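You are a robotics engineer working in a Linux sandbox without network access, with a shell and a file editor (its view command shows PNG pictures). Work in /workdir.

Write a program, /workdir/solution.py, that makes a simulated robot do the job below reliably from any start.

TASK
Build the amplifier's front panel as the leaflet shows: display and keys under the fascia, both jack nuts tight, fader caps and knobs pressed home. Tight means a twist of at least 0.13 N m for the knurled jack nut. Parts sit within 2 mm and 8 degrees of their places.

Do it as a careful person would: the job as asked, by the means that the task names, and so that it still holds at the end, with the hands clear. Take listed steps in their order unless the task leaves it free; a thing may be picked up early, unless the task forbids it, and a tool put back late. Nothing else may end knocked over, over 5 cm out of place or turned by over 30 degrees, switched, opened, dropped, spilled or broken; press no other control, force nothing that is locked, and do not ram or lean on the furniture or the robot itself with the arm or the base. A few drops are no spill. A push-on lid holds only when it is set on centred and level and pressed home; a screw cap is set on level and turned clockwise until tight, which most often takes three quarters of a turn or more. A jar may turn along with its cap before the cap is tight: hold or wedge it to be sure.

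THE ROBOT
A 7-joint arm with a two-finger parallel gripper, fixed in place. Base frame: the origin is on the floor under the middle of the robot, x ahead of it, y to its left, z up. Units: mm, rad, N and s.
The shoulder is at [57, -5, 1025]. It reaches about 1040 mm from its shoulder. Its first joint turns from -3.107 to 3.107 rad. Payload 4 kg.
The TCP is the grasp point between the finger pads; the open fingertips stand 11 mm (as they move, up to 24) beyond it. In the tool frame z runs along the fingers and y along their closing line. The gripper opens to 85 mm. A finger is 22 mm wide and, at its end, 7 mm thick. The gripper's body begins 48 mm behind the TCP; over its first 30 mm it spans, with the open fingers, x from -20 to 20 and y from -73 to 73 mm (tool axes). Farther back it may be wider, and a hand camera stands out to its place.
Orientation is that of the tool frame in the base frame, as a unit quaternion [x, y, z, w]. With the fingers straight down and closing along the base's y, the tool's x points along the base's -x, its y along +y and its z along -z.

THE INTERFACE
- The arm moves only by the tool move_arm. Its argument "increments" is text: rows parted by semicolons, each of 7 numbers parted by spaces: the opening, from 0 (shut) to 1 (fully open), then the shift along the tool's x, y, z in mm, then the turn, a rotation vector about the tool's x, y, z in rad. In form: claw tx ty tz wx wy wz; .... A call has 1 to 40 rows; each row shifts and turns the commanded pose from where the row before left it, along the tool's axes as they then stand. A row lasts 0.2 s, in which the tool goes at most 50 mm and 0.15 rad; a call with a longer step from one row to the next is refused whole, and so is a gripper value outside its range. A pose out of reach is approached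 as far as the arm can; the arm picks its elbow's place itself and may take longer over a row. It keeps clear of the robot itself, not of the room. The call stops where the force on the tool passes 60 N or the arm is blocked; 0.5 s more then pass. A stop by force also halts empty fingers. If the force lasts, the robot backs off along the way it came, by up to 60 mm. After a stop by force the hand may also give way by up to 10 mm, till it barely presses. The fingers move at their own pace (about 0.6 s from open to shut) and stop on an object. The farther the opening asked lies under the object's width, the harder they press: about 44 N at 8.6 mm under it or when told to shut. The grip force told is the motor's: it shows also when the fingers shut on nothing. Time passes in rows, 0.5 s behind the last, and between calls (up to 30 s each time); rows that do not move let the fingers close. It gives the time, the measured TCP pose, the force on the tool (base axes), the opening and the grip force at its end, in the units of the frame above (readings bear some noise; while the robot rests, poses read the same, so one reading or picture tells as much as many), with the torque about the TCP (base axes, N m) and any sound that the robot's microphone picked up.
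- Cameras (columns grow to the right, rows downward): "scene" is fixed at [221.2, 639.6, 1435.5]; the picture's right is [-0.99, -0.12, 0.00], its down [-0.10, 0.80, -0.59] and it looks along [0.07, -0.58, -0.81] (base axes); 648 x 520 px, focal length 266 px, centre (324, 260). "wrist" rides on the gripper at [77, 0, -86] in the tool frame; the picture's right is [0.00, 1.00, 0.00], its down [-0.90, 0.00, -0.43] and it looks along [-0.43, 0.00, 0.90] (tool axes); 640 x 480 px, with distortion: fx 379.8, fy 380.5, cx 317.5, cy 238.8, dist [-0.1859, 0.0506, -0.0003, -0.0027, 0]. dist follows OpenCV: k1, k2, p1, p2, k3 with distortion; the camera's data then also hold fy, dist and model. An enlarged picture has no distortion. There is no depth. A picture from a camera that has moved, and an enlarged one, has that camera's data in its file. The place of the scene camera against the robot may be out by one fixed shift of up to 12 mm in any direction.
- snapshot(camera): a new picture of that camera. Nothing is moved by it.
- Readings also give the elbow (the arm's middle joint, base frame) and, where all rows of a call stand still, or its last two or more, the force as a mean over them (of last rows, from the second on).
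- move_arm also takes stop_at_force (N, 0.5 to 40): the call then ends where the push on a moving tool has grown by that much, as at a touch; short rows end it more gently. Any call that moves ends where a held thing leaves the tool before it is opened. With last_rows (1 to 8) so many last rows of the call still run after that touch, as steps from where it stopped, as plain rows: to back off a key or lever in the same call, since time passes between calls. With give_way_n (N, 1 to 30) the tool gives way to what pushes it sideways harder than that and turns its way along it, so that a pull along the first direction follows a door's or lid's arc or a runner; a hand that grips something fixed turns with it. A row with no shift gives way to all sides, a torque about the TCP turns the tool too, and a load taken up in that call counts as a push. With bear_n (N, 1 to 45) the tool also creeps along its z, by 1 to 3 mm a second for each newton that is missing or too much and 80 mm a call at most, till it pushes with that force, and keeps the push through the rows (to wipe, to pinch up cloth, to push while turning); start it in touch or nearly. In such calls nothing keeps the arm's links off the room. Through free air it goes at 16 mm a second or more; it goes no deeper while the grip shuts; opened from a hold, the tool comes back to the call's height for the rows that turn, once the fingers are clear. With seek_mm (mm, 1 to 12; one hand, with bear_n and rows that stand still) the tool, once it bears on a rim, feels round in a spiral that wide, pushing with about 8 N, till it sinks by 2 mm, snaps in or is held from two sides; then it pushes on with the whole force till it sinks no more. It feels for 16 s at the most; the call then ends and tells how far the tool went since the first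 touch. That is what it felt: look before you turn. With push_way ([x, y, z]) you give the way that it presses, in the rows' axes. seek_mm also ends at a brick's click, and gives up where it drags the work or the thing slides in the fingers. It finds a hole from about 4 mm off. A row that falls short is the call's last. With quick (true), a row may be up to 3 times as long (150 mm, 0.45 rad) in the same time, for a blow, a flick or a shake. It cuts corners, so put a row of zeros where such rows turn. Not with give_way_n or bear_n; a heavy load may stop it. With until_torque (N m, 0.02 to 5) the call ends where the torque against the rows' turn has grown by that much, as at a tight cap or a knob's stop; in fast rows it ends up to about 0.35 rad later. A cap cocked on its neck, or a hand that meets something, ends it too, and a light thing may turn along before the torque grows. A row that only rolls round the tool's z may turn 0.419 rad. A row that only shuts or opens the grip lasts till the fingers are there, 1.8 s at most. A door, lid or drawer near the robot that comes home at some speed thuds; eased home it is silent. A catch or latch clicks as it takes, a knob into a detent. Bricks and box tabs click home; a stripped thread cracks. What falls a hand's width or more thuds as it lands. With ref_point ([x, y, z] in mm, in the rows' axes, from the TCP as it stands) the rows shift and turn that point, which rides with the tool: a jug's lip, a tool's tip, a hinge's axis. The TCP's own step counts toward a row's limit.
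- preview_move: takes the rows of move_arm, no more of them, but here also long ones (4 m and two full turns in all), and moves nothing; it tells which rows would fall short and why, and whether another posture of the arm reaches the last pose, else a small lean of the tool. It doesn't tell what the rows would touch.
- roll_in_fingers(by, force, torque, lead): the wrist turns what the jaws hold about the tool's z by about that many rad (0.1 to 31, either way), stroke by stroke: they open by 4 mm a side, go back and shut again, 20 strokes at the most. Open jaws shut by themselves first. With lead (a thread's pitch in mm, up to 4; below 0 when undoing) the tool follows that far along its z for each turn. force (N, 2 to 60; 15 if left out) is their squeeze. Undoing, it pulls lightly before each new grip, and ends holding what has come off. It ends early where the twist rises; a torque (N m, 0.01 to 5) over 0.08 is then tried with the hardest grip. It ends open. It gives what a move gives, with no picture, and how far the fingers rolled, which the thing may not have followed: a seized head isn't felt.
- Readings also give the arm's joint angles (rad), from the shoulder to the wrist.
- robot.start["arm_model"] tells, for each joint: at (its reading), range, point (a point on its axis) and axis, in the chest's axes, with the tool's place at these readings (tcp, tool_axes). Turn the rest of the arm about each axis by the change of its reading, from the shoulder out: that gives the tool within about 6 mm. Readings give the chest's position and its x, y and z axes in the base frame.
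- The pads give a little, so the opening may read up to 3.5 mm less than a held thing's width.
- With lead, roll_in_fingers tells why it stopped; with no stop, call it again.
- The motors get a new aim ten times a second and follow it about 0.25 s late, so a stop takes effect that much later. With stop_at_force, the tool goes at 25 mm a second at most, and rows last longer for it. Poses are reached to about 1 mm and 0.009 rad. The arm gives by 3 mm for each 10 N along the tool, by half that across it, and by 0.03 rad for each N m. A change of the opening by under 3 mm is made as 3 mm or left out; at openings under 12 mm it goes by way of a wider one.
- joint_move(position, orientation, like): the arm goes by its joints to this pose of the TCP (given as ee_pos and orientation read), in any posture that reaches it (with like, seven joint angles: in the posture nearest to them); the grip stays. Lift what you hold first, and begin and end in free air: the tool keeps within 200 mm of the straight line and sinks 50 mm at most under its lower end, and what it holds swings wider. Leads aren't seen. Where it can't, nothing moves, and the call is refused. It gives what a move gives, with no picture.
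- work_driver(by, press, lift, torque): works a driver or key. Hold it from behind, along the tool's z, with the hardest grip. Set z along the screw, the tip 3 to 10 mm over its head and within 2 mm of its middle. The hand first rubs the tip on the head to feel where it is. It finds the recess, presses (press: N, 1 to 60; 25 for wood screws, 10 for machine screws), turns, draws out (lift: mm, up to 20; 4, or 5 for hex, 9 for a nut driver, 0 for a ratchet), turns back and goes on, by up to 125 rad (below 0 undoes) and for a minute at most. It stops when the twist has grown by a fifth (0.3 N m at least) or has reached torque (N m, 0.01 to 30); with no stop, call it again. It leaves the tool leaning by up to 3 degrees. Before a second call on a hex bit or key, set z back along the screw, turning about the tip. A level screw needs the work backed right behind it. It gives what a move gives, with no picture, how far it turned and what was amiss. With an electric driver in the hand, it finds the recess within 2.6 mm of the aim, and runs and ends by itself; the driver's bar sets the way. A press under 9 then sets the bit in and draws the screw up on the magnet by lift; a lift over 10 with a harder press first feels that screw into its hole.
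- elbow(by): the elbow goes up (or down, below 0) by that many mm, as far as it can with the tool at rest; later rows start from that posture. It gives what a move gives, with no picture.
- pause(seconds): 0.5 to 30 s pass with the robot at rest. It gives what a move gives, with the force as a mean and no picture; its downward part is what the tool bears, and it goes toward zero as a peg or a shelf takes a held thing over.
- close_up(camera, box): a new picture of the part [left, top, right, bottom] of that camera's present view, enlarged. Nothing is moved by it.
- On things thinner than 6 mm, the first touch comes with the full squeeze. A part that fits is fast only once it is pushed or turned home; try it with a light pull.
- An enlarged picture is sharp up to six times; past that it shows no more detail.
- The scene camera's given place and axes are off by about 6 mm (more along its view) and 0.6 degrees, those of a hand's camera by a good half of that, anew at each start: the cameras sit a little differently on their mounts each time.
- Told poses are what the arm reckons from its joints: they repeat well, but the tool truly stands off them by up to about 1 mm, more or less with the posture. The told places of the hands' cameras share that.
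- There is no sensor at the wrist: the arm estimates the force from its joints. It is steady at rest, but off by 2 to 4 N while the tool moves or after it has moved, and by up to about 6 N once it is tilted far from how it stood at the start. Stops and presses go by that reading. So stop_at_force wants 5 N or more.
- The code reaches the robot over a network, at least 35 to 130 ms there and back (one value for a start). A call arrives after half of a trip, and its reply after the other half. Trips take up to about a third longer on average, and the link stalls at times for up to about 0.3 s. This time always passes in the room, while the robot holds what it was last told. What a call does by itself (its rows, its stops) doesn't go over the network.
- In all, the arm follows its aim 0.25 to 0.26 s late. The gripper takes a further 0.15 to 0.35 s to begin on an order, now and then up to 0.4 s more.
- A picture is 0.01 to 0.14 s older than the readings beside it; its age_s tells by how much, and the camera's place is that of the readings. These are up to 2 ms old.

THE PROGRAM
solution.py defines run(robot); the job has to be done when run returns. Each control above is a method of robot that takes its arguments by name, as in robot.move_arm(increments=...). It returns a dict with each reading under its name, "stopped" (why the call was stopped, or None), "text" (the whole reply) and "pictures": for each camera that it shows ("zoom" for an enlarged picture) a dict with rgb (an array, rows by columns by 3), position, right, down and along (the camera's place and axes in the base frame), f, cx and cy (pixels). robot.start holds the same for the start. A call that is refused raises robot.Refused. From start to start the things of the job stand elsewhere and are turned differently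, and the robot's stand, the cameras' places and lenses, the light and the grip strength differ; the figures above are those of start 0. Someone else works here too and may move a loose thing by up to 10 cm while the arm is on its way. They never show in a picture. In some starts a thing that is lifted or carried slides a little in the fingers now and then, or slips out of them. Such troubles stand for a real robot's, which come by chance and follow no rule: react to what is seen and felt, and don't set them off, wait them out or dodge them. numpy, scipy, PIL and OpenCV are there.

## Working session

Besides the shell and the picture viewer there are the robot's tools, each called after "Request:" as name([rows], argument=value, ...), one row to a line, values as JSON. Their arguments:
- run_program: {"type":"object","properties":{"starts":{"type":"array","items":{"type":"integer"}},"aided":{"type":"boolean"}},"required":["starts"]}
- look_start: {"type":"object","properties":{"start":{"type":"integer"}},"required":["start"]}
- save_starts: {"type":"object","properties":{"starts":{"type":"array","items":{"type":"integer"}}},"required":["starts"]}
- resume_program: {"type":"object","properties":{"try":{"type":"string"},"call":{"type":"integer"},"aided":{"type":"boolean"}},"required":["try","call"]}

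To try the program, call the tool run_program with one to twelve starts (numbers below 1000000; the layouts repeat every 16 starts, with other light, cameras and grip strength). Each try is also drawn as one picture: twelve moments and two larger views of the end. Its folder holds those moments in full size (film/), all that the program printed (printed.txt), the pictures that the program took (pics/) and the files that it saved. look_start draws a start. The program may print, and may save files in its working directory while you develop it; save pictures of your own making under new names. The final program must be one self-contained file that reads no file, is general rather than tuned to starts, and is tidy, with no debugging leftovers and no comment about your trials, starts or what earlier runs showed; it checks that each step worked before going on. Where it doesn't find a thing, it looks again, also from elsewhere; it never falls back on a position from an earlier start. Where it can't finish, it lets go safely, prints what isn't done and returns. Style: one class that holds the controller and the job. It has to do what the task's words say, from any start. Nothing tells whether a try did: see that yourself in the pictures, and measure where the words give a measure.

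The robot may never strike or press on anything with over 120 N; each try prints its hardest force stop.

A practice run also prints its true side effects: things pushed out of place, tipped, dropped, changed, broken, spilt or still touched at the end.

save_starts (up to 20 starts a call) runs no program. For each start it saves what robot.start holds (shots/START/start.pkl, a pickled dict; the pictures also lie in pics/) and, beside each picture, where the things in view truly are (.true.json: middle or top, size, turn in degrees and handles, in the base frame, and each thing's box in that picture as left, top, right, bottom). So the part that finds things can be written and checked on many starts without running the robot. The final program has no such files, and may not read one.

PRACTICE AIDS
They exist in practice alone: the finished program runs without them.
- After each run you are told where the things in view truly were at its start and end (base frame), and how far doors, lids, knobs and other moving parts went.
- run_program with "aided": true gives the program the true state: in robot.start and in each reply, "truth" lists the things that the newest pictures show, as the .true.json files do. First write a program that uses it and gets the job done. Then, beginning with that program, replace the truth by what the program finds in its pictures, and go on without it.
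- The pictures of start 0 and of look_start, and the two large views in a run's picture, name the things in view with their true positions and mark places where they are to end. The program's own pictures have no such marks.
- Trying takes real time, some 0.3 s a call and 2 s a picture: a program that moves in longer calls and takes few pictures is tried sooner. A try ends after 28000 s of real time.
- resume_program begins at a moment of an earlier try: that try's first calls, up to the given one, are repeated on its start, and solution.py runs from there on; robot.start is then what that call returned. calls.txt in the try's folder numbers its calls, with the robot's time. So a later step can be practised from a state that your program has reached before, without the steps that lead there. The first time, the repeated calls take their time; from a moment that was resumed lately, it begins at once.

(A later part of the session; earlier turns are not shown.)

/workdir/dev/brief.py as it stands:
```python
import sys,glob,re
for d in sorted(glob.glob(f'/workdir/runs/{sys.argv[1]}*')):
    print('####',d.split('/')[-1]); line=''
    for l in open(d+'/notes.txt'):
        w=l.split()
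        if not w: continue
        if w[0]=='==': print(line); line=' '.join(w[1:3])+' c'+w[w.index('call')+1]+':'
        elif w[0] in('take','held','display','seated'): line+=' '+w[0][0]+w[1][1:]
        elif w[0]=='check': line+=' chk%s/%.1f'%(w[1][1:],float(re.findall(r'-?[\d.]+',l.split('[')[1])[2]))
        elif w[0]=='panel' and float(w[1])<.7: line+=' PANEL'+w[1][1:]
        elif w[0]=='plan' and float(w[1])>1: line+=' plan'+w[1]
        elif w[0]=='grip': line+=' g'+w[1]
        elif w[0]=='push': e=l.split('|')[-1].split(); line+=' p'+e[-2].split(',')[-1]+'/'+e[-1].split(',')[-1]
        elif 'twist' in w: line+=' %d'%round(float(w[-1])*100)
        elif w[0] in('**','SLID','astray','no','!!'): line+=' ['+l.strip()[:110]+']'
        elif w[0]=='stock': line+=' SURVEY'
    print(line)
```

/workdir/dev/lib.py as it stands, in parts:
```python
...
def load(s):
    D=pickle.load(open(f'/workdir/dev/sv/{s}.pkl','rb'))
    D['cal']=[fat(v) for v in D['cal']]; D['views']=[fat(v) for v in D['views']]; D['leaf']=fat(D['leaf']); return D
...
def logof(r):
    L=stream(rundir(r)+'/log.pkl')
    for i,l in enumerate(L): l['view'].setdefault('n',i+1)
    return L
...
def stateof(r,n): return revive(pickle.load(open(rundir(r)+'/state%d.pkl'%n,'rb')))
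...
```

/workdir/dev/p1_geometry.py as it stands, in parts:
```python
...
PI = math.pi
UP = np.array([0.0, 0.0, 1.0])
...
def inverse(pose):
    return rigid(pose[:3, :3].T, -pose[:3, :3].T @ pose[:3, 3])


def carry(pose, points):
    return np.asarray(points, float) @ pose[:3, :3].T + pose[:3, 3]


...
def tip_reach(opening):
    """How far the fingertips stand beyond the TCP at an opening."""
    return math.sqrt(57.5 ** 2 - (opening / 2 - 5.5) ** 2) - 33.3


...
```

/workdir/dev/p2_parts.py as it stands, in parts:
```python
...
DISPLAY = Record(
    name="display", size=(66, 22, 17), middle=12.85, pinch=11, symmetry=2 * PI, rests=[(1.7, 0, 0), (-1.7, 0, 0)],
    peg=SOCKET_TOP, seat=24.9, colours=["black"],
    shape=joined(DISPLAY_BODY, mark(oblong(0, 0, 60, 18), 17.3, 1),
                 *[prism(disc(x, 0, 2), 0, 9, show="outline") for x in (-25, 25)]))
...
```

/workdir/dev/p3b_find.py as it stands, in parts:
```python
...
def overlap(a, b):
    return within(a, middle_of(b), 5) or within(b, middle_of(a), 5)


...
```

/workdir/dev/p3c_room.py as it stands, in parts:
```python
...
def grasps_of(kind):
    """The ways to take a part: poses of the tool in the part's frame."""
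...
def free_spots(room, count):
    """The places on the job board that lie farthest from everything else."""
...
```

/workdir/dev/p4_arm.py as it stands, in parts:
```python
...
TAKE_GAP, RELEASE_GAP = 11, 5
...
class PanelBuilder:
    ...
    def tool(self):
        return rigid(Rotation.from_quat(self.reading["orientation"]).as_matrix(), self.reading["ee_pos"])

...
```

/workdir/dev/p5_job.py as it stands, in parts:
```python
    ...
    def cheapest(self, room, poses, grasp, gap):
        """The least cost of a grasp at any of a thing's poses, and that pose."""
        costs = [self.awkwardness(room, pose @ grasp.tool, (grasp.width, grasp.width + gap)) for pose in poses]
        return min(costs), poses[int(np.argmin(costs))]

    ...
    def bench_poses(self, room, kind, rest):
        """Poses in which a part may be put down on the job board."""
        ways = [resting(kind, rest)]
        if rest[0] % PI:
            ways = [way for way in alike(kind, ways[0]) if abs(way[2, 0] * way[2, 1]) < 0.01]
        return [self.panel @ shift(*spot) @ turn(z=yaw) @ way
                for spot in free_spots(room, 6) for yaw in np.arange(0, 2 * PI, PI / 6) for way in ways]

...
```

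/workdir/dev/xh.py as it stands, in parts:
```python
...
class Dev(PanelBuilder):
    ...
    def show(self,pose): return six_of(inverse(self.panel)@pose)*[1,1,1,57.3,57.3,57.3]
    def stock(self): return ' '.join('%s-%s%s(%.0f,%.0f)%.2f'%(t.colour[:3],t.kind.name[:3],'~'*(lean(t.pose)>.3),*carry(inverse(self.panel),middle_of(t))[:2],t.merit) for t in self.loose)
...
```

View /workdir/start0/pics/000_scene.png

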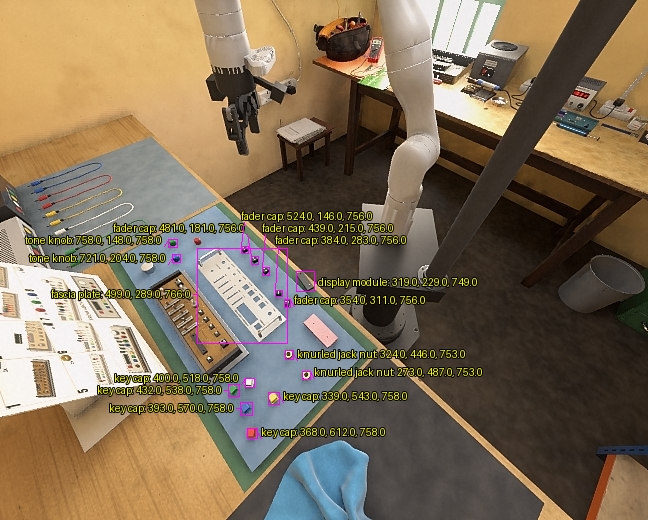

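```bash
cd /workdir; ls runs/017_start25 runs/017_start28 runs/017_start16 | head -80; python dev/brief.py 017 | cut -c1-400; cat runs/017_start25/printed.txt | tail -5
```

```text
runs/017_start16:
calls.txt
film
film.png
log.pkl
notes.txt
npics
pics
printed.txt
solution.py
state0.pkl
truth.pkl

runs/017_start25:
calls.txt
film
film.png
log.pkl
notes.txt
npics
pics
printed.txt
solution.py
state0.pkl
state1.pkl
state10.pkl
state11.pkl
state12.pkl
state13.pkl
state14.pkl
state15.pkl
state16.pkl
state17.pkl
state2.pkl
state3.pkl
state4.pkl
state5.pkl
state6.pkl
state7.pkl
state8.pkl
state9.pkl
truth.pkl

runs/017_start28:
calls.txt
film
film.png
log.pkl
notes.txt
npics
pics
printed.txt
solution.py
state0.pkl
state1.pkl
state2.pkl
state3.pkl
state4.pkl
state5.pkl
state6.pkl
truth.pkl
#### 017_start16
 SURVEY
0 display c28: d.62 [no plan]
#### 017_start25
 SURVEY
0 display c28: d.79 plan2.44 t.80 g22.1 h.82 p5.0/20 p0.4/21! chk.84/0.3
1 blue c63: t.56 g13.9 h.86 p2.1/2 p0.2/13! chk.66/0.5
2 green c91: t.54 g13.9 h.92 p2.4/2 p0.7/14! chk.65/0.5
3 yellow c120: t.81 g13.9 h.97 p1.0/0! p1.0/0! chk.71/0.4
4 white c148: t.69 g13.9 h.93 p2.5/0 p0.3/12! chk.70/0.6
5 red c177: t.71 g13.9 h.94 p1.3/4 p0.2/10! chk.78/0.5
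6 fascia c206: g7.5 p0.6/8 s.95
7 nut c245: t.81 g0.0 t.76 g17.7 h.58 p5.0/10 13 -11 23 -10 15 -4 6 0 -1 -1 -4 2 -4 -1 -8 -1 -3 15 16 27 23 chk.79/-0.3
8 nut c483: t.74 g18.0 h.49 p5.3/10 6 -6 -2 9 -2 17 -1 -3 5 -4 -7 0 2 1 17 -21 -7 4 0 -10 7 1 4 13 -13 0 -1 5 8 11 17 -1 22 chk.72/-0.5
9 fader c733: t.87 g11.9 h.93 p6.0/1 p0.1/17! chk.72/0.6
10 fader c765: t.91 g16.0 h.87 p6.2/0 p0.3/16! chk.73/0.5
11 fader c799: t.93 g16.0 h.91 p6.1/2 p0.2/20! chk.75/0.5
12 fader c833: plan1.18 t.94 g16.0 h.97 p4.3/0 p0.2/23! chk.81/0.7
13 fader c869: plan1.69 t.85 g16.0 h.77 [SLID] p4.2/0 p2.2/22! chk.70/0.8
14 blue c900: plan1.09 t.79 g18.0 h.69 p8.8/0 p-0.1/24! chk.68/1.5
15 green c933: plan1.37 t.82 g18.0 h.66 p8.2/-2 p0.1/12! chk.65/1.6
16 red c969: t.80 g18.0 h.70 p9.7/-1 p-0.4/28! chk.53/1.5
17 volume c1007: plan1.54 t.62 g32.0 h.72 p9.1/3 p1.6/19 p1.9/32! chk.73/-0.5
#### 017_start28
 SURVEY
0 display c28: d.77 plan3.57 t.85 g21.9 h.74 PANEL.66 p7.3/22 h.68 PANEL.66 p7.3/24 p4.2/19 p0.3/18! chk.74/0.1
1 blue c80: t.76 g14.1 h.85 p1.6/1 p-0.6/13! chk.62/0.6
2 green c109: t.76 g14.1 h.93 p1.9/-1 p0.1/15! chk.65/0.5
3 yellow c137: t.73 g14.1 h.93 p2.4/0 p0.2/12! chk.71/0.4
4 white c162: t.64 g14.1 [astray [ -6.3   -1.02 -40.94  -4.14   1.44 -49.64] [-3.061, -1.204, -1.524, 1.517, -1.203, 1.627, -0.058]] h.96 [astray [ -5.47  -0.35 -37.08  -3.26   8.85 -32.57] [-3.061, -1.262, -1.497, 1.536, -1.26, 1.642, -0.049]] [astray [ -4.22  -0.33 -18.58   0.93  13.11 -11.34] [-3.058, -1.264, -1.55, 1.56, -1.264, 1.578, -0.065]] [astray [ -4.02  -1.32 -15.88  -0.49  14.51 -11.3
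5 red c199: t.74 g14.1 h.87 p2.1/1 p0.7/13! chk.70/0.2
6 fascia c225: [astray [  -31.31   183.24   -42.94     5.8      1.92 -1821.33] [-3.061, -1.196, -1.477, 1.656, -1.185, 1.62, 0] [astray [  -30.93   182.02   -70.59     6.69     2.16 -1813.06] [-3.063, -1.196, -1.477, 1.656, -1.187, 1.62, 0] [astray [  -31.56   181.2    -69.19    13.58     3.93 -1786.11] [-3.063, -1.201, -1.475, 1.658, -1.192, 1.616, ] [astray [  -31.75   180.52   -69.19    18.43  
The front panel is built.
```

```bash
cd /workdir; head -c 1500 runs/017_start28/calls.txt; echo; grep -n "astray" runs/017_start28/notes.txt | head -3; python - <<'E'
import pickle,numpy as np
s=pickle.load(open('shots/12/start.pkl','rb'))
for k,v in s.items():
    if k not in('pictures',): print(k,str(v)[:1500])
E
```

```text
1 11.0 s joint_move
2 11.1 s snapshot
3 14.9 s move_arm
4 15.0 s snapshot
5 18.5 s move_arm
6 18.6 s snapshot
7 20.5 s move_arm
8 20.6 s snapshot
9 22.6 s move_arm
10 22.7 s snapshot
11 24.2 s move_arm
12 24.4 s snapshot
13 28.0 s move_arm
14 28.1 s snapshot
15 31.6 s move_arm
16 31.7 s snapshot
17 33.8 s move_arm
18 33.9 s snapshot
19 36.8 s move_arm
20 36.9 s snapshot
21 39.3 s move_arm
22 39.4 s snapshot
23 42.2 s move_arm
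24 42.4 s snapshot
25 45.9 s move_arm
26 46.0 s snapshot
27 48.4 s move_arm
28 48.5 s snapshot
29 56.4 s move_arm
30 56.5 s close_up
31 59.0 s move_arm
32 59.1 s close_up
33 61.0 s move_arm
34 61.2 s close_up
35 66.5 s move_arm
36 66.6 s close_up
37 67.4 s move_arm
38 68.4 s move_arm
39 69.2 s move_arm
40 70.0 s move_arm
41 71.8 s move_arm
42 73.0 s move_arm
43 74.2 s move_arm
44 79.7 s move_arm
45 79.8 s close_up
46 80.0 s close_up
47 81.1 s move_arm
48 82.1 s move_arm
49 83.1 s move_arm
50 84.1 s move_arm
51 85.1 s move_arm
52 86.3 s move_arm
53 87.4 s move_arm
54 88.2 s move_arm
55 88.3 s close_up
56 88.5 s close_up
57 89.6 s move_arm
58 90.6 s move_arm
59 91.6 s move_arm
60 92.6 s move_arm
61 93.6 s move_arm
62 94.6 s move_arm
63 95.6 s move_arm
64 96.7 s move_arm
65 97.5 s move_arm
66 98.3 s move_arm
67 99.2 s move_arm
68 100.1 s move_arm
69 101.1 s move_arm
70 102.1 s move_arm
71 103.2 s move_arm
72 104.2 s move_arm
73 105.4 s move_arm
74 106.6 s move_arm
75 107.8 s move_arm
76 108.8 s move_arm
77 110.1 s move_arm
78 111.5 s move_arm
79 115.5 s mov
85:  astray [ -6.3   -1.02 -40.94  -4.14   1.44 -49.64] [-3.061, -1.204, -1.524, 1.517, -1.203, 1.627, -0.058]
88:  astray [ -5.47  -0.35 -37.08  -3.26   8.85 -32.57] [-3.061, -1.262, -1.497, 1.536, -1.26, 1.642, -0.049]
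89:  astray [ -4.22  -0.33 -18.58   0.93  13.11 -11.34] [-3.058, -1.264, -1.55, 1.56, -1.264, 1.578, -0.065]
stopped None
text clock: 0.0
ee_pos: [232.7, -396.5, 1064.6]
orientation: [0.0, 1.0, 0.0, 0.0]
force: [0.0, 0.0, 0.0]
torque: [0.0, 0.0, 0.0]
width: 85.2
finger_force: 0.0
joint angles: [-1.134, 0.295, 0.038, 1.445, -0.012, 1.401, -1.969]
elbow: [107.0, -112.9, 1426.9]
chest position: [0.0, 0.0, 1024.9]
chest axes: [[1.0, 0.0, 0.0], [0.0, 1.0, 0.0], [0.0, 0.0, 1.0]]
clock 0.0
ee_pos [232.7, -396.5, 1064.6]
orientation [0.0, 1.0, 0.0, 0.0]
force [0.0, 0.0, 0.0]
torque [0.0, 0.0, 0.0]
width 85.2
finger_force 0.0
joint angles [-1.134, 0.295, 0.038, 1.445, -0.012, 1.401, -1.969]
elbow [107.0, -112.9, 1426.9]
chest position [0.0, 0.0, 1024.9]
chest axes [[1.0, 0.0, 0.0], [0.0, 1.0, 0.0], [0.0, 0.0, 1.0]]
arm_model {'at': [-1.13481, 0.29479, 0.03892, 1.44583, -0.01134, 1.40098, -1.96803], 'range': [[-3.05433, 3.05433], [-2.19911, 2.19911], [-3.05433, 3.05433], [0.03491, 2.53073], [-3.05433, 3.05433], [-2.04204, 2.04204], [-3.05433, 3.05433]], 'point': [[60.0, 0.0, -128.4], [55.1, -2.3, 0.0], [75.2, -60.4, 201.3], [106.9, -113.3, 402.5], [192.1, -300.3, 367.3], [232.6, -396.5, 349.4], [232.8, -396.5, 181.9]], 'axis': [[0.0, 0.0, 1.0], [0.9064, 0.4223, 0.0], [-0.1227, 0.2634, -0.9569], [0.9215, 0.3882, -0.0113], [-0.3809, 0.9091, 0.1689], [0.9223, 0.3865, -0.0001], [0.0, 0.0002, 1.0]], 'slides': [False, False, False, False, False, False, False], 'tcp': [232.8, -396.5, 39.9], 'tool_axes': [[-1.0, 0.0003, 0.0], [0.0003, 1.0, -0.0002], [0.0, -0.0002, -1.0]]}
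```

```bash
cd /workdir; grep -n "roll_in_fingers" dev/*.py | cut -c1-260; grep -l "roll_in" runs/*/calls.txt; for f in $(grep -l "roll_in" runs/*/calls.txt); do d=$(dirname $f); echo $d; grep -n -B1 "roll_in" $f; grep -i -n "roll\|twist" $d/printed.txt | cut -c1-400 | head -20; done
```

```text
dev/x4.py:18:    r=robot.roll_in_fingers(by=6.3,force=15,torque=0.2,lead=1.0); b.reading=r; rep('roll'); v=b.look(axis-20*UP,60); keep('nut',v)
dev/x4.py:19:    r=robot.roll_in_fingers(by=31,force=15,torque=0.2,lead=1.0); b.reading=r; rep('roll'); v=b.look(axis-20*UP,60); keep('nut',v)
runs/012_start21/calls.txt
runs/013_start21/calls.txt
runs/012_start21
239-239 319.6 s move_arm
240:240 351.6 s roll_in_fingers
241-241 351.7 s close_up
242:242 411.6 s roll_in_fingers
24:   roll [-0.14 -0.02 -1.2 ] yaw 3.12 [-0.53  0.94  0.5 ] -0.08 26.8 fingers rolled: 6.301 strokes: 4
25:   roll [-0.09  0.2  -3.6 ] yaw 1.20 [1.27 2.7  2.4 ] -0.14 27.6 fingers rolled: 14.486 strokes: 6
38:fingers rolled: 14.486
39:strokes: 6 ['stopped', 'text', 'clock', 'ee_pos', 'orientation', 'force', 'mean force', 'torque', 'width', 'finger_force', 'joint angles', 'elbow', 'chest position', 'chest axes', 'fingers rolled', 'strokes', 'truth', 'pictures']
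runs/013_start21
239-239 319.6 s move_arm
240:240 351.6 s roll_in_fingers
241-241 351.7 s close_up
242:242 411.6 s roll_in_fingers
54:fader cap sup 0.89 cost 0.31 w 12 lean 0.0 roll 0.27
60:fader cap sup 0.89 cost 2.94 w 16 lean 0.52 roll -0.97
66:tone knob sup 0.83 cost 0.2 w 18 lean 0.0 roll -0.06
72:volume knob sup 0.7 cost 0.54 w 32 lean 0.17 roll -0.34
```

```bash
cd /workdir; awk '/^== 7/,/^== 9/' runs/017_start25/notes.txt | cut -c1-220
```

```text
== 7 nut 1 call 245 log 59 t 308.1 cpu 17
    id key cap white (0, 0, 0) 0.36 0.35
    id jack nut brass (0, 0, 0) 0.68 0.99
    id fader cap black (0, 0, 0) 0.41 0.46
    id volume knob silver (0, 0, 0) 0.10 0.95
    id key cap white (1.66, 0, 0) 0.37 0.78
    id key cap white (3.141592653589793, 0, 0) 0.29 0.65
    id jack nut brass (1.5707963267948966, 0, 0) 0.41 0.99
    id fader cap black (1.5707963267948966, 0, 0) 0.35 0.55
    id fader cap black (0, 1.5707963267948966, 0) 0.45 0.55
    id fader cap black (3.141592653589793, 0, 0) 0.46 0.46
    id volume knob silver (1.5707963267948966, 0, 0) 0.19 0.92
    id volume knob silver (3.141592653589793, 0, 0) 0.09 0.95
  plan 0.37 18 lean 0.00 0.00 roll 0.10 0.01 tip [0.  0.  2.5] to [-116.   -22.    38.8]
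  take 0.81 [ 0.   -0.09  0.  ]
  grip 0.0 [ 0.08  0.   -0.21 -0.    1.42  0.  ] [1.8, -0.3, -0.6]
    id key cap white (0, 0, 0) 0.00 0.66
    id fader cap black (0, 0, 0) 0.00 0.73
    id tone knob blue (0, 0, 0) 0.00 0.57
    id volume knob silver (0, 0, 0) 0.00 0.78
    id key cap white (1.66, 0, 0) 0.00 0.66
    id key cap white (3.141592653589793, 0, 0) 0.00 0.67
    id fader cap black (1.5707963267948966, 0, 0) 0.00 0.73
    id fader cap black (0, 1.5707963267948966, 0) 0.00 0.72
    id fader cap black (3.141592653589793, 0, 0) 0.00 0.74
    id tone knob blue (1.5707963267948966, 0, 0) 0.00 0.56
    id tone knob blue (3.141592653589793, 0, 0) 0.00 0.52
    id volume knob silver (1.5707963267948966, 0, 0) 0.00 0.79
    id volume knob silver (3.141592653589793, 0, 0) 0.00 0.76
    id key cap white (0, 0, 0) 0.39 0.34
    id jack nut brass (0, 0, 0) 0.69 1.00
    id fader cap black (0, 0, 0) 0.43 0.44
    id tone knob green (0, 0, 0) 0.36 0.03
    id volume knob silver (0, 0, 0) 0.21 0.93
    id key cap white (1.66, 0, 0) 0.38 0.76
    id key cap white (3.141592653589793, 0, 0) 0.24 0.51
    id jack nut brass (1.5707963267948966, 0, 0) 0.34 1.00
    id fader cap black (1.5707963267948966, 0, 0) 0.44 0.47
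    id fader cap black (0, 1.5707963267948966, 0) 0.41 0.39
    id fader cap black (3.141592653589793, 0, 0) 0.53 0.39
    id tone knob blue (1.5707963267948966, 0, 0) 0.34 0.03
    id tone knob green (3.141592653589793, 0, 0) 0.21 0.03
    id volume knob silver (1.5707963267948966, 0, 0) 0.19 0.89
    id volume knob silver (3.141592653589793, 0, 0) 0.17 0.94
  plan 0.37 18 lean 0.00 0.00 roll -0.00 0.01 tip [0.  0.  2.5] to [-116.   -22.    38.8]
  take 0.76 [-0.18 -0.18  0.  ]
  grip 17.7 [-0.33  0.   -0.61  0.    6.67 -0.  ] [1.4, -1.0, 1.2]
  held 0.58 [-0.12  0.1  -0.05  0.77 -0.07 -0.22] slid 0.57 [ -0.89   0.13   0.83   0.4  -28.9   -0.24]
  panel 0.97 193 [ 0.31 -0.26  0.63  0.01  0.26 -0.83]
  push 0.2,-0.3,11.5 F0,0,0 | 0.1,-0.1,8.7 F-2,-0,-0 | 0.3,0.2,6.7 F-1,-2,-1 | -0.3,0.1,5.1 F-1,-1,-0 | -0.3,0.1,5.1 F-1,-2,3 | -0.3,0.1,5.1 F-2,-3,6 | -0.2,-0.0,5.0 F-2,-5,10
  stroke 20 lean 0.00 roll 1.10 -1.18
 -0.04 w 17.7 41.9 [1.9, -0.9, 4.1]  twist 0.13
 0.03 0.06 0.00 0.11 0.03 0.05 0.00 0.16 -0.13 -0.08 0.12 0.16 -0.01 0.12 0.03 0.05 -0.09 0.02 0.08 w 18.0 42.1 [0.1, -0.5, 4.2]  twist -0.11
 -0.01 0.15 0.05 0.03 0.10 0.17 -0.10 -0.05 -0.17 -0.13 0.03 -0.11 0.01 0.09 -0.14 0.02 0.11 -0.09 0.08 w 18.0 42.1 [0.6, -0.8, 3.1]  twist 0.23
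 -0.06 -0.24 -0.04 -0.11 -0.06 0.13 -0.08 0.11 0.04 0.15 0.10 -0.05 -0.10 0.00 -0.04 -0.05 0.04 -0.06 0.03 w 17.7 41.3 [4.0, -1.8, 3.3]  twist -0.10
 -0.16 -0.05 -0.11 -0.26 -0.05 -0.05 -0.09 -0.06 -0.17 0.04 -0.19 -0.14 0.10 -0.01 0.00 -0.07 -0.07 0.01 -0.14 w 17.7 41.7 [0.8, 0.6, 0.1]  twist 0.15
 0.12 0.11 0.31 w 18.0 42.1 [-0.8, -3.7, -0.1]  twist -0.04
 -0.18 -0.02 0.01 -0.03 0.01 0.01 0.09 0.03 0.05 -0.08 -0.14 0.00 -0.08 -0.11 -0.01 -0.18 -0.07 0.09 0.06 w 18.0 41.6 [3.2, 2.6, 0.6]  twist 0.06
 0.01 w 18.0 41.8 [0.8, -0.4, -0.1]  twist 0.00
 0.03 w 18.0 41.7 [1.2, 0.5, 1.5]  twist -0.01
 0.06 w 17.7 41.5 [0.4, -0.1, -0.6]  twist -0.01
 -0.07 w 17.7 41.7 [4.2, 1.0, 3.5]  twist -0.04
 0.00 w 18.0 42.4 [1.3, -0.1, 1.0]  twist 0.02
 0.04 w 18.0 41.0 [3.7, -1.7, 0.8]  twist -0.04
 -0.17 w 18.0 42.0 [1.1, 0.0, 0.8]  twist -0.01
 -0.11 w 17.7 41.4 [4.9, -0.7, 1.5]  twist -0.08
 -0.19 w 17.7 41.6 [0.9, -1.0, 1.4]  twist -0.01
 -0.13 w 18.0 42.2 [0.6, -1.7, 0.5]  twist -0.03
 0.12 w 18.0 41.3 [-0.2, 1.0, 0.9]  twist 0.15
 0.16 0.07 -0.13 -0.07 0.04 0.12 0.14 0.17 0.01 -0.14 -0.10 -0.07 -0.10 -0.05 0.03 0.10 0.04 0.08 0.02 w 18.0 41.4 [1.0, -0.4, 0.4]  twist 0.16
 0.32 w 17.7 42.0 [2.3, 0.9, 1.3]  twist 0.27
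 0.39 w 17.7 41.4 [0.3, -0.6, 0.7]  twist 0.23
  panel 1.00 63 [ 0.25 -0.57  0.46 -0.09  0.05 -0.13]
  check 0.79 [ 0.05 -0.04 -0.33  1.08  0.56  0.02]
== 8 nut 2 call 483 log 71 t 633.2 cpu 22
    id key cap white (0, 0, 0) 0.40 0.61
    id jack nut brass (0, 0, 0) 0.74 0.99
    id fader cap black (0, 0, 0) 0.41 0.35
    id volume knob silver (0, 0, 0) 0.21 0.96
  plan 1.00 18 lean 0.09 0.09 roll 0.07 -0.21 tip [0.  0.  4.5] to [116.  -22.   38.8]
  take 0.74 [-0.24 -0.08  0.  ]
  grip 18.0 [ 0.09 -0.   -0.59 -0.    2.09 -0.  ] [1.7, -0.9, 1.9]
  held 0.49 [-0.13  0.1  -0.06  0.6  -0.17  0.12] slid 0.51 [-0.11  0.09 -0.01  0.35 30.76  0.15]
  panel 0.88 151 [-0.12  0.38  0.65  0.1  -0.59 -1.29]
  push 0.7,0.2,10.4 F0,0,0 | -0.1,-0.1,9.0 F0,-3,0 | -0.4,0.0,7.3 F-0,-3,-0 | -0.3,-0.1,5.4 F-1,-2,1 | -0.3,-0.1,5.4 F-3,-4,4 | -0.3,-0.1,5.4 F-4,-5,6 | -0.3,-0.1,5.3 F-3,-6,9 | -0.3,-0.2,5.3 F-2,-5,10
  stroke 11 lean 0.18 roll 0.09 -1.18
 0.06 w 18.0 41.5 [2.4, 2.0, 1.6]  twist 0.06
 0.01 w 18.0 41.9 [0.5, 0.7, 4.2]  twist -0.06
 0.08 w 18.0 41.1 [-4.7, 0.4, 2.4]  twist -0.02
 0.09 w 18.0 41.7 [1.6, -0.7, 3.6]  twist 0.09
 0.07 0.08 -0.07 0.06 0.19 -0.08 -0.03 0.05 -0.17 -0.11 w 18.0 41.7 [2.3, 1.2, 4.3]  twist -0.02
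 -0.22 -0.12 0.01 -0.09 -0.19 -0.09 -0.12 0.01 -0.07 -0.03 w 18.0 41.7 [0.1, 2.2, 3.3]  twist 0.17
 -0.07 0.09 -0.02 -0.02 0.06 -0.06 0.11 -0.09 0.01 -0.03 w 17.7 41.9 [2.5, 2.1, 2.4]  twist -0.01
 -0.16 -0.03 -0.13 0.08 -0.07 -0.19 -0.23 -0.03 -0.02 -0.13 w 17.7 41.3 [0.8, 4.3, 1.1]  twist -0.03
 0.15 w 17.7 41.4 [-0.6, 1.0, 1.8]  twist 0.05
 0.04 w 17.7 42.1 [0.8, 2.6, -0.1]  twist -0.04
 -0.11 w 17.7 42.0 [2.3, 1.0, 1.7]  twist -0.07
 0.09 w 17.7 41.6 [1.4, 2.8, 1.4]  twist 0.00
 0.18 w 17.7 42.0 [3.2, 2.0, 0.3]  twist 0.02
 0.13 w 17.7 41.8 [1.8, 1.4, -0.2]  twist 0.01
 0.03 w 18.0 42.2 [3.1, 1.6, 1.9]  twist 0.17
 -0.25 0.03 -0.13 -0.03 0.08 -0.02 0.09 0.07 0.07 -0.12 w 18.0 41.8 [2.8, 2.8, 1.2]  twist -0.21
 -0.07 0.05 -0.06 -0.18 -0.07 -0.07 -0.12 -0.09 -0.05 -0.05 w 18.0 42.0 [5.3, -0.1, 1.2]  twist -0.07
 0.03 w 18.0 41.9 [1.3, 1.9, -0.1]  twist 0.04
 0.01 w 18.0 41.6 [1.5, 1.4, 1.6]  twist 0.00
 -0.11 w 18.0 41.4 [2.0, 2.1, 0.4]  twist -0.10
 0.09 w 18.0 41.9 [2.0, 1.4, 0.9]  twist 0.07
 0.17 w 18.0 41.5 [3.4, 0.9, 0.3]  twist 0.01
 -0.12 w 18.0 41.9 [2.0, 2.2, 0.9]  twist 0.04
 0.09 w 17.7 42.4 [2.7, 1.6, 0.6]  twist 0.13
 -0.03 -0.13 -0.06 -0.08 -0.14 -0.06 -0.26 -0.17 -0.02 -0.12 w 17.7 42.0 [5.4, 0.1, 0.2]  twist -0.13
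 -0.10 0.01 0.02 0.04 -0.12 0.02 -0.10 0.02 0.05 -0.02 w 17.7 41.9 [2.8, -0.5, -2.8]  twist 0.00
 -0.10 w 17.7 41.4 [1.7, 0.6, -0.8]  twist -0.01
 0.13 w 17.7 42.3 [6.1, 0.7, -1.0]  twist 0.05
 0.04 w 17.7 42.1 [7.0, 0.2, -0.9]  twist 0.08
 0.02 w 17.7 41.4 [2.7, 0.8, 0.5]  twist 0.11
 -0.03 0.23 w 18.0 41.8 [-1.6, 1.8, 0.9]  twist 0.17
 0.10 -0.14 0.00 -0.14 -0.01 -0.01 0.04 -0.17 0.00 0.00 w 17.7 41.7 [3.6, 1.5, 2.0]  twist -0.01
 -0.08 0.09 0.26 w 17.7 42.1 [-0.9, -1.4, 0.0]  twist 0.22
  panel 0.94 77 [ 0.1  -0.16  0.24 -0.22 -0.29 -0.16]
  check 0.72 [ 0.12 -0.01 -0.45  0.34  1.34  0.03]
== 9 fader cap 1 call 733 log 78 t 969.7 cpu 24
```

```bash
cd /workdir; cat /tmp/t.py; cat dev/t15.py; ls runs/017_start16/pics | head -30; cat runs/016_start16/notes.txt | cut -c1-250 | tail -30; ls dev/ds
```

```text
__name__='x'
exec(open('/workdir/dev/t15.py').read())
for s,rolls in ((20,(.65,-.65)),(16,(PI,))):
  b,D=bench(s)
  t={t['name']:t for t in D['truth']}['display module']
  for roll in rolls:
    d=Record(kind=DISPLAY,colour='black',pose=shift(*t['centre'])@turn(z=math.radians(t['yaw']))@turn(x=roll)@shift(z=-8.5))
    b.loose=[o for o in b.loose if np.linalg.norm(middle_of(o)-middle_of(d))>40 and o.merit>.3]
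    goals=[b.panel@shift(*DISPLAY_PLACE,DISPLAY.seat+3.5)]
    b.take=lambda t,p:True
    def sd(g): d.pose=g if lean(g)<1.5 else g@turn(x=np.sign(g[2,1])*-.13)
    b.set_down=sd
    for k in range(4):
        t0=time.time(); p=b.plan(b.room(d),[d.pose],goals,grasps_of(DISPLAY)); b.tell(p)
        if p: break
        b.turn_over(d,goals); print(time.time()-t0,b.show(d.pose))
raise SystemExit
b,D=bench(21)
for kind,c,pl in ((KEY,'red',KEY_PLACES['red']),(NUT,'brass',JACK_PLACES[0]),(FADER,'black',FADER_PLACES[2]),(TONE,'red',TONE_PLACES['red']),(VOLUME,'silver',VOLUME_PLACE)):
  for rest in kind.rests:
    print(kind.name,rest); d=Record(kind=kind,colour=c,pose=b.panel@shift(200,-200)@turn(z=.7)@resting(kind,rest))
    b.loose=[o for o in b.loose if np.linalg.norm(middle_of(o)-middle_of(d))>40 and o.merit>.3]
    goals=alike(kind,b.panel@shift(*pl,kind.seat)); b.take=lambda t,p:True
    def sd(g): d.pose=g
    b.set_down=sd
    for k in range(4):
        t0=time.time(); p=b.plan(b.room(d),alike(kind,d.pose),goals,grasps_of(kind)); b.tell(p)
        if p: break
        b.turn_over(d,goals); print(time.time()-t0,b.show(d.pose))
exec(open('/workdir/dev/lib.py').read())
import sys
def bench(s):
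    D=load(s); b=Dev.__new__(Dev); b.panel=D['panel']; b.shoulder=np.array([60,0,1024.8]); b.loose=[]; b.mounted=[]; b.covered=False
    b.fascia=fascia_in(D['views'],rough_fascia(D['views'],b.panel)).pose
    for v in D['views']: b.take_stock(v)
    return b,D
if __name__=='__main__':
  for s in map(int,sys.argv[1:]):
    b,D=bench(s); print('=====',s); t0=time.time()
    t={t['name']:t for t in D['truth']}['display module']
    d=Record(kind=DISPLAY,colour='black',pose=shift(*t['centre'])@turn(z=math.radians(t['yaw']))@turn(x=math.radians(t['tilt']))@shift(z=-8.5))
    b.loose=[o for o in b.loose if np.linalg.norm(middle_of(o)-middle_of(d))>40 and o.merit>.3]
    print('display',t['tilt'],b.show(d.pose)); goal=b.panel@shift(*DISPLAY_PLACE,DISPLAY.seat)
    p=b.plan(b.room(d),[d.pose],[goal],grasps_of(DISPLAY)) or print('raised') or b.plan(b.room(d),[d.pose],[shift(z=4)@goal],grasps_of(DISPLAY))
    if not p:
        room=b.room(d); print(free_spots(room,6))
        for rest in [(0.74,0,0),(-.74,0,0)]+DISPLAY.rests: print(rest); b.plan(room,[d.pose],b.bench_poses(room,DISPLAY,rest),grasps_of(DISPLAY))
    print('t',round(time.time()-t0,1)); b.mounted=[(DISPLAY,shift(*DISPLAY_PLACE,DISPLAY.seat))]
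    def go(kind,c,pl):
        c=[t for t in b.loose if t.kind is kind and t.colour==c]
        if c:
            t=max(c,key=lambda t:t.merit); print(kind.name[:3],end='')
            if not b.plan(b.room(t),alike(kind,t.pose),alike(kind,b.panel@shift(*pl,kind.seat)),grasps_of(kind)): print(' NONE')
            b.loose=[o for o in b.loose if o is not t]
        if kind is NUT: b.stroke_over(carry(b.panel,(*pl,0))[:2])
        b.mounted.append((kind,shift(*pl,kind.seat)))
    for c,pl in KEY_PLACES.items(): go(KEY,c,pl)
    print('fas',end=''); p=b.plan(b.room(fascia=False),[b.fascia],[b.panel@FASCIA_SEAT],fascia_grasps()); print(p and p.grasp.tool[:3,3]); b.fascia=b.panel@FASCIA_SEAT
    for pl in JACK_PLACES: go(NUT,'brass',pl)
    for pl in FADER_PLACES: go(FADER,'black',pl)
    for c,pl in TONE_PLACES.items(): go(TONE,c,pl)
    go(VOLUME,'silver',VOLUME_PLACE); print('t',round(time.time()-t0,1))
000_scene.json
000_scene.png
000_wrist.json
000_wrist.png
003_wrist.json
003_wrist.png
005_wrist.json
005_wrist.png
008_wrist.json
008_wrist.png
010_wrist.json
010_wrist.png
012_wrist.json
012_wrist.png
015_wrist.json
015_wrist.png
017_wrist.json
017_wrist.png
020_wrist.json
020_wrist.png
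022_wrist.json
022_wrist.png
024_wrist.json
024_wrist.png
027_wrist.json
027_wrist.png
030_wrist.json
030_wrist.png
032_wrist.json
032_wrist.png
cal 0.94 cal 0.94 cal 0.91 cal 0.95 cal 0.96 cal 0.96 cal 0.95 [581.42 389.29 748.76   0.     0.   -39.51] [-1.1  -4.02  1.47  4.73 -0.06  4.37]
fascia 0.85 [   0.47 -130.09    0.21   -0.03   -0.04    0.17]
stock bra-jac(-235,-121)0.92 bra-jac(-300,-121)0.90 whi-key(-222,-17)0.88 yel-key(-285,-35)0.87 red-key(-305,36)0.82 gre-key(-209,20)0.79 blu-key(-260,20)0.71 bla-fad(2,-226)0.84 bla-fad(-84,-208)0.83 bla-fad(-125,-206)0.80 bla-fad(-127,-286)0.42 bla
== 0 display call 28 log 6 t 43.9 cpu 7
display 0.66 [-100.17 -291.87    8.53   15.03  178.05    3.63]
  no plan
  plan 4.13 66 lean 0.66 0.74 roll -0.02 -0.05 tip [-0.   -4.6  10.41] to [  86.55 -171.72   12.86]
  take 0.47 [0.19 0.23 0.01]
  grip 66.0 [ 0.28  0.   -1.57  0.    1.73 -0.  ] [-0.5, 2.9, 6.2]
  held 0.48 [ 0.4  -0.27  0.13  1.22 -1.15 -1.76] slid 0.69 [  2.75  -0.07   2.07   3.04 302.11  -2.09]
  SLID
  push 0.3,-0.4,3.1 F0,0,0 | 0.2,-0.3,3.1 F-1,-1,3 | 0.3,-0.3,3.0 F-1,-2,5
display 0.76 [  95.85 -156.19   20.93   46.69  172.74    5.73]
  no plan
  plan 3.01 66 lean 1.03 0.48 roll -0.05 -0.40 tip [ 0.    5.08 10.14] to [  98.72 -159.55   12.86]
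  take 0.57 [-0.42  0.36 -0.  ]
  grip 66.0 [ 1.07  0.   -0.92  0.    5.65  0.  ] [-2.8, -2.3, -0.9]
  held 0.29 [ 0.67  0.16  0.3  -4.22  1.39  6.05] slid 0.56 [  0.31  -0.15   1.99   6.17 -69.57  -5.58]
  SLID
  push 0.1,-0.2,3.2 F0,0,0 | 0.3,-0.3,3.2 F1,-0,4 | 0.4,-0.2,3.1 F-0,-3,7
display 0.73 [ 100.8  -159.     14.42  -50.65  -88.03   92.4 ]
  plan 3.78 66 lean 0.65 0.87 roll 2.40 0.13 tip [ 0.    1.93 13.96] to [-74.   22.   28.4]
  take 0.61 [-0.85  0.14 -0.1 ]
  grip 66.0 [ 0.15 -0.   -0.27 -0.   -4.09 -0.  ] [0.4, -0.2, -2.3]
  held 0.46 [ 0.31  0.    0.17 -2.8  -2.85  3.23] slid 0.76 [ -1.63   0.07   5.14  -4.19 265.22   2.76]
  SLID
  panel 0.79 59 [-0.31 -0.56 -0.07 -0.18 -0.11 -0.07]
  push -0.6,0.6,11.0 F0,0,0 | 0.2,0.3,9.6 F0,-0,3 | 0.7,-0.3,6.9 F-2,1,1 | -0.4,-0.5,5.0 F-0,-0,0
  push 0.3,0.2,9.3 F0,0,0 | 0.5,0.3,7.1 F-1,2,1 | -0.5,0.2,5.3 F-1,1,2 | -0.1,-0.7,2.6 F-0,2,1 | -0.2,0.3,1.2 F-0,2,1 | 0.1,0.0,-1.0 F-1,-1,0 | 0.1,0.5,-1.8 F-3,-2,2 | 0.3,0.5,-2.0 F-3,1,5 | 0.3,1.8,-4.0 F-1,2,4
  push -0.3,-0.3,9.0 F0,0,0 | -0.3,0.1,6.7 F0,1,-0 | 0.8,0.2,5.1 F-1,-0,-1 | 0.0,0.1,3.2 F-0,1,-3 | 0.1,0.3,0.5 F1,-1,-2 | 0.6,-0.3,-1.0 F2,-1,-0 | -0.2,0.3,-2.2 F2,-1,0
close_017_start16.pkl
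close_017_start25.pkl
close_017_start28.pkl
display_016_start16.pkl
display_016_start20.pkl
display_016_start25.pkl
display_017_start16.pkl
display_017_start25.pkl
display_017_start28.pkl
held_016_start16.pkl
held_016_start20.pkl
held_016_start25.pkl
held_017_start16.pkl
held_017_start25.pkl
held_017_start28.pkl
```

```bash
cd /workdir; cat > dev/t18.py <<'E'
exec(open('/workdir/dev/lib.py').read())
r='017_start16'; b=stateof(r,0); L=logof(r); d=Record(kind=DISPLAY,colour='black',pose=[l for l in L if l['tag']=='display'][0]['pose'])
b.loose=[o for o in b.loose if not overlap(d,o)]
print(b.show(d.pose), carry(inverse(b.panel),b.shoulder)); print(b.stock())
room=b.room(d); im=cv2.applyColorMap(np.clip((room.grown[1]+12)*5,0,255).astype(np.uint8),cv2.COLORMAP_JET)
for s in free_spots(room,6): cv2.circle(im,tuple(int(v) for v in s-room.origin),5,(255,255,255),-1)
cv2.imwrite('/tmp/a.png',im[::-1][150:700,150:1100])
room=b.room(d); G=list(grasps_of(DISPLAY)); ok={}
for g in G:
    c=b.cheapest(room,[d.pose],g,TAKE_GAP)[0]
    if c<np.inf:
        z=g.tool[:3,2]; k=(g.width,round(math.degrees(math.atan2(z[1] if g.width>40 else z[0],z[2]))),int(np.sign(g.tool[0 if g.width>40 else 1,1]))); ok[k]=min(ok.get(k,9),round(c+g.cost,1))
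print(sorted(ok.items()))
E
timeout 300 python dev/t18.py
```

```text
[ -99.82 -291.62    8.74   15.48  178.73    1.77] [-154.08 -632.19  276.04]
bra-jac(-235,-121)0.92 bra-jac(-301,-121)0.90 whi-key(-221,-17)0.89 yel-key(-285,-35)0.86 red-key(-306,36)0.83 gre-key(-209,19)0.81 blu-key(-260,19)0.78 bla-fad(-383,-248)0.32 bla-fad(2,-225)0.86 bla-fad(-84,-208)0.84 bla-fad(-124,-206)0.81 bla-fad(-97,-275)0.29 bla-fad(111,-225)0.87 bla-fad(55,-226)0.84 red-ton(240,-135)0.81 sil-vol(245,20)0.87 gre-ton(290,-75)0.78 blu-ton(225,-55)0.63
[((66, -35, -1), np.float64(2.0)), ((66, -30, -1), np.float64(1.9)), ((66, -25, -1), np.float64(1.8)), ((66, -20, -1), np.float64(1.6)), ((66, -15, -1), np.float64(1.4)), ((66, -10, -1), np.float64(1.0)), ((66, -5, -1), np.float64(0.8)), ((66, 0, -1), np.float64(0.7)), ((66, 5, -1), np.float64(0.9)), ((66, 10, -1), np.float64(1.1))]
```

View /tmp/a.png

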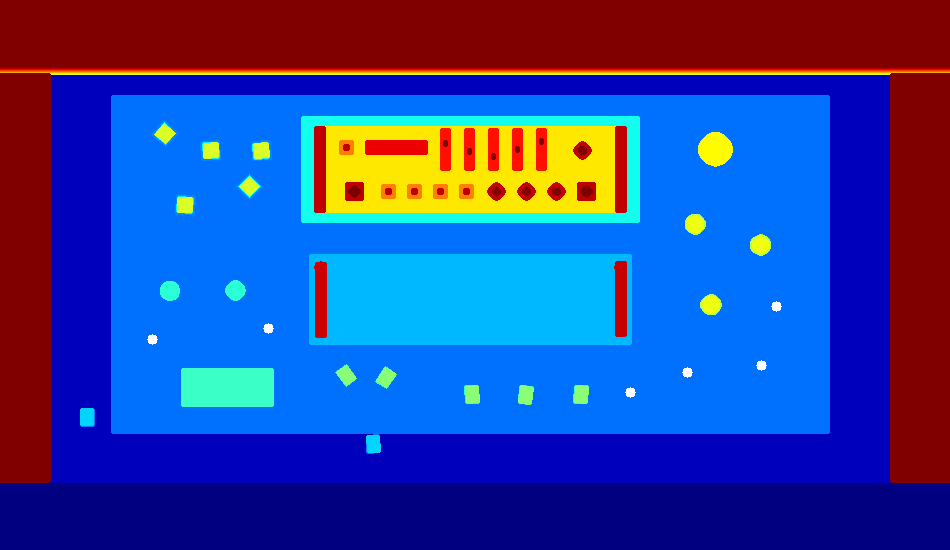

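```bash
cd /workdir; cat runs/017_start16/printed.txt; cat >> dev/t18.py <<'E'
good=[g for g in G if b.cheapest(room,[d.pose],g,TAKE_GAP)[0]<np.inf]
print(len(good))
for g in good:
    z=g.tool[:3,2]; a=round(math.degrees(math.atan2(z[1],z[2])))
    if a<=-25:
        out=[]
        for roll in (1.7,-1.7,PI/2,-PI/2,1.45,-1.45):
            c,p=b.cheapest(room,b.bench_poses(room,DISPLAY,(roll,0,0)),g,RELEASE_GAP); out.append(round(c,1))
        print(a,carry(g.tool,tip_reach(66)*UP),round(g.cost,2),round(b.cheapest(room,[d.pose],g,TAKE_GAP)[0],2),out)
E
timeout 300 python dev/t18.py | tail -n +4
```

```text
Stopped: the display lies where the hand cannot take it. Not done: display, blue key, green key, yellow key, white key, red key, fascia, nut 1, nut 2, fader cap 1, fader cap 2, fader cap 3, fader cap 4, fader cap 5, blue tone knob, green tone knob, red tone knob, volume knob.
44
-35 [-0.   -8.52 10.84] 1.31 0.72 [inf, inf, inf, inf, inf, inf]
-35 [-0.   -7.37  9.2 ] 1.55 0.61 [inf, inf, inf, inf, inf, inf]
-35 [-0.   -4.91 10.92] 1.25 0.72 [inf, inf, inf, inf, inf, inf]
-30 [-0.   -8.79 11.68] 1.31 0.69 [inf, inf, inf, inf, inf, inf]
-30 [-0.   -7.79  9.95] 1.55 0.52 [inf, inf, inf, inf, inf, inf]
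-30 [-0.   -5.2  11.45] 1.25 0.63 [inf, inf, inf, inf, inf, inf]
-25 [-0.   -9.   12.54] 1.31 0.65 [inf, inf, inf, inf, inf, inf]
-25 [-0.   -8.16 10.72] 1.55 0.43 [inf, inf, inf, inf, inf, inf]
-25 [-0.   -5.44 11.99] 1.25 0.52 [inf, inf, inf, inf, inf, inf]
```

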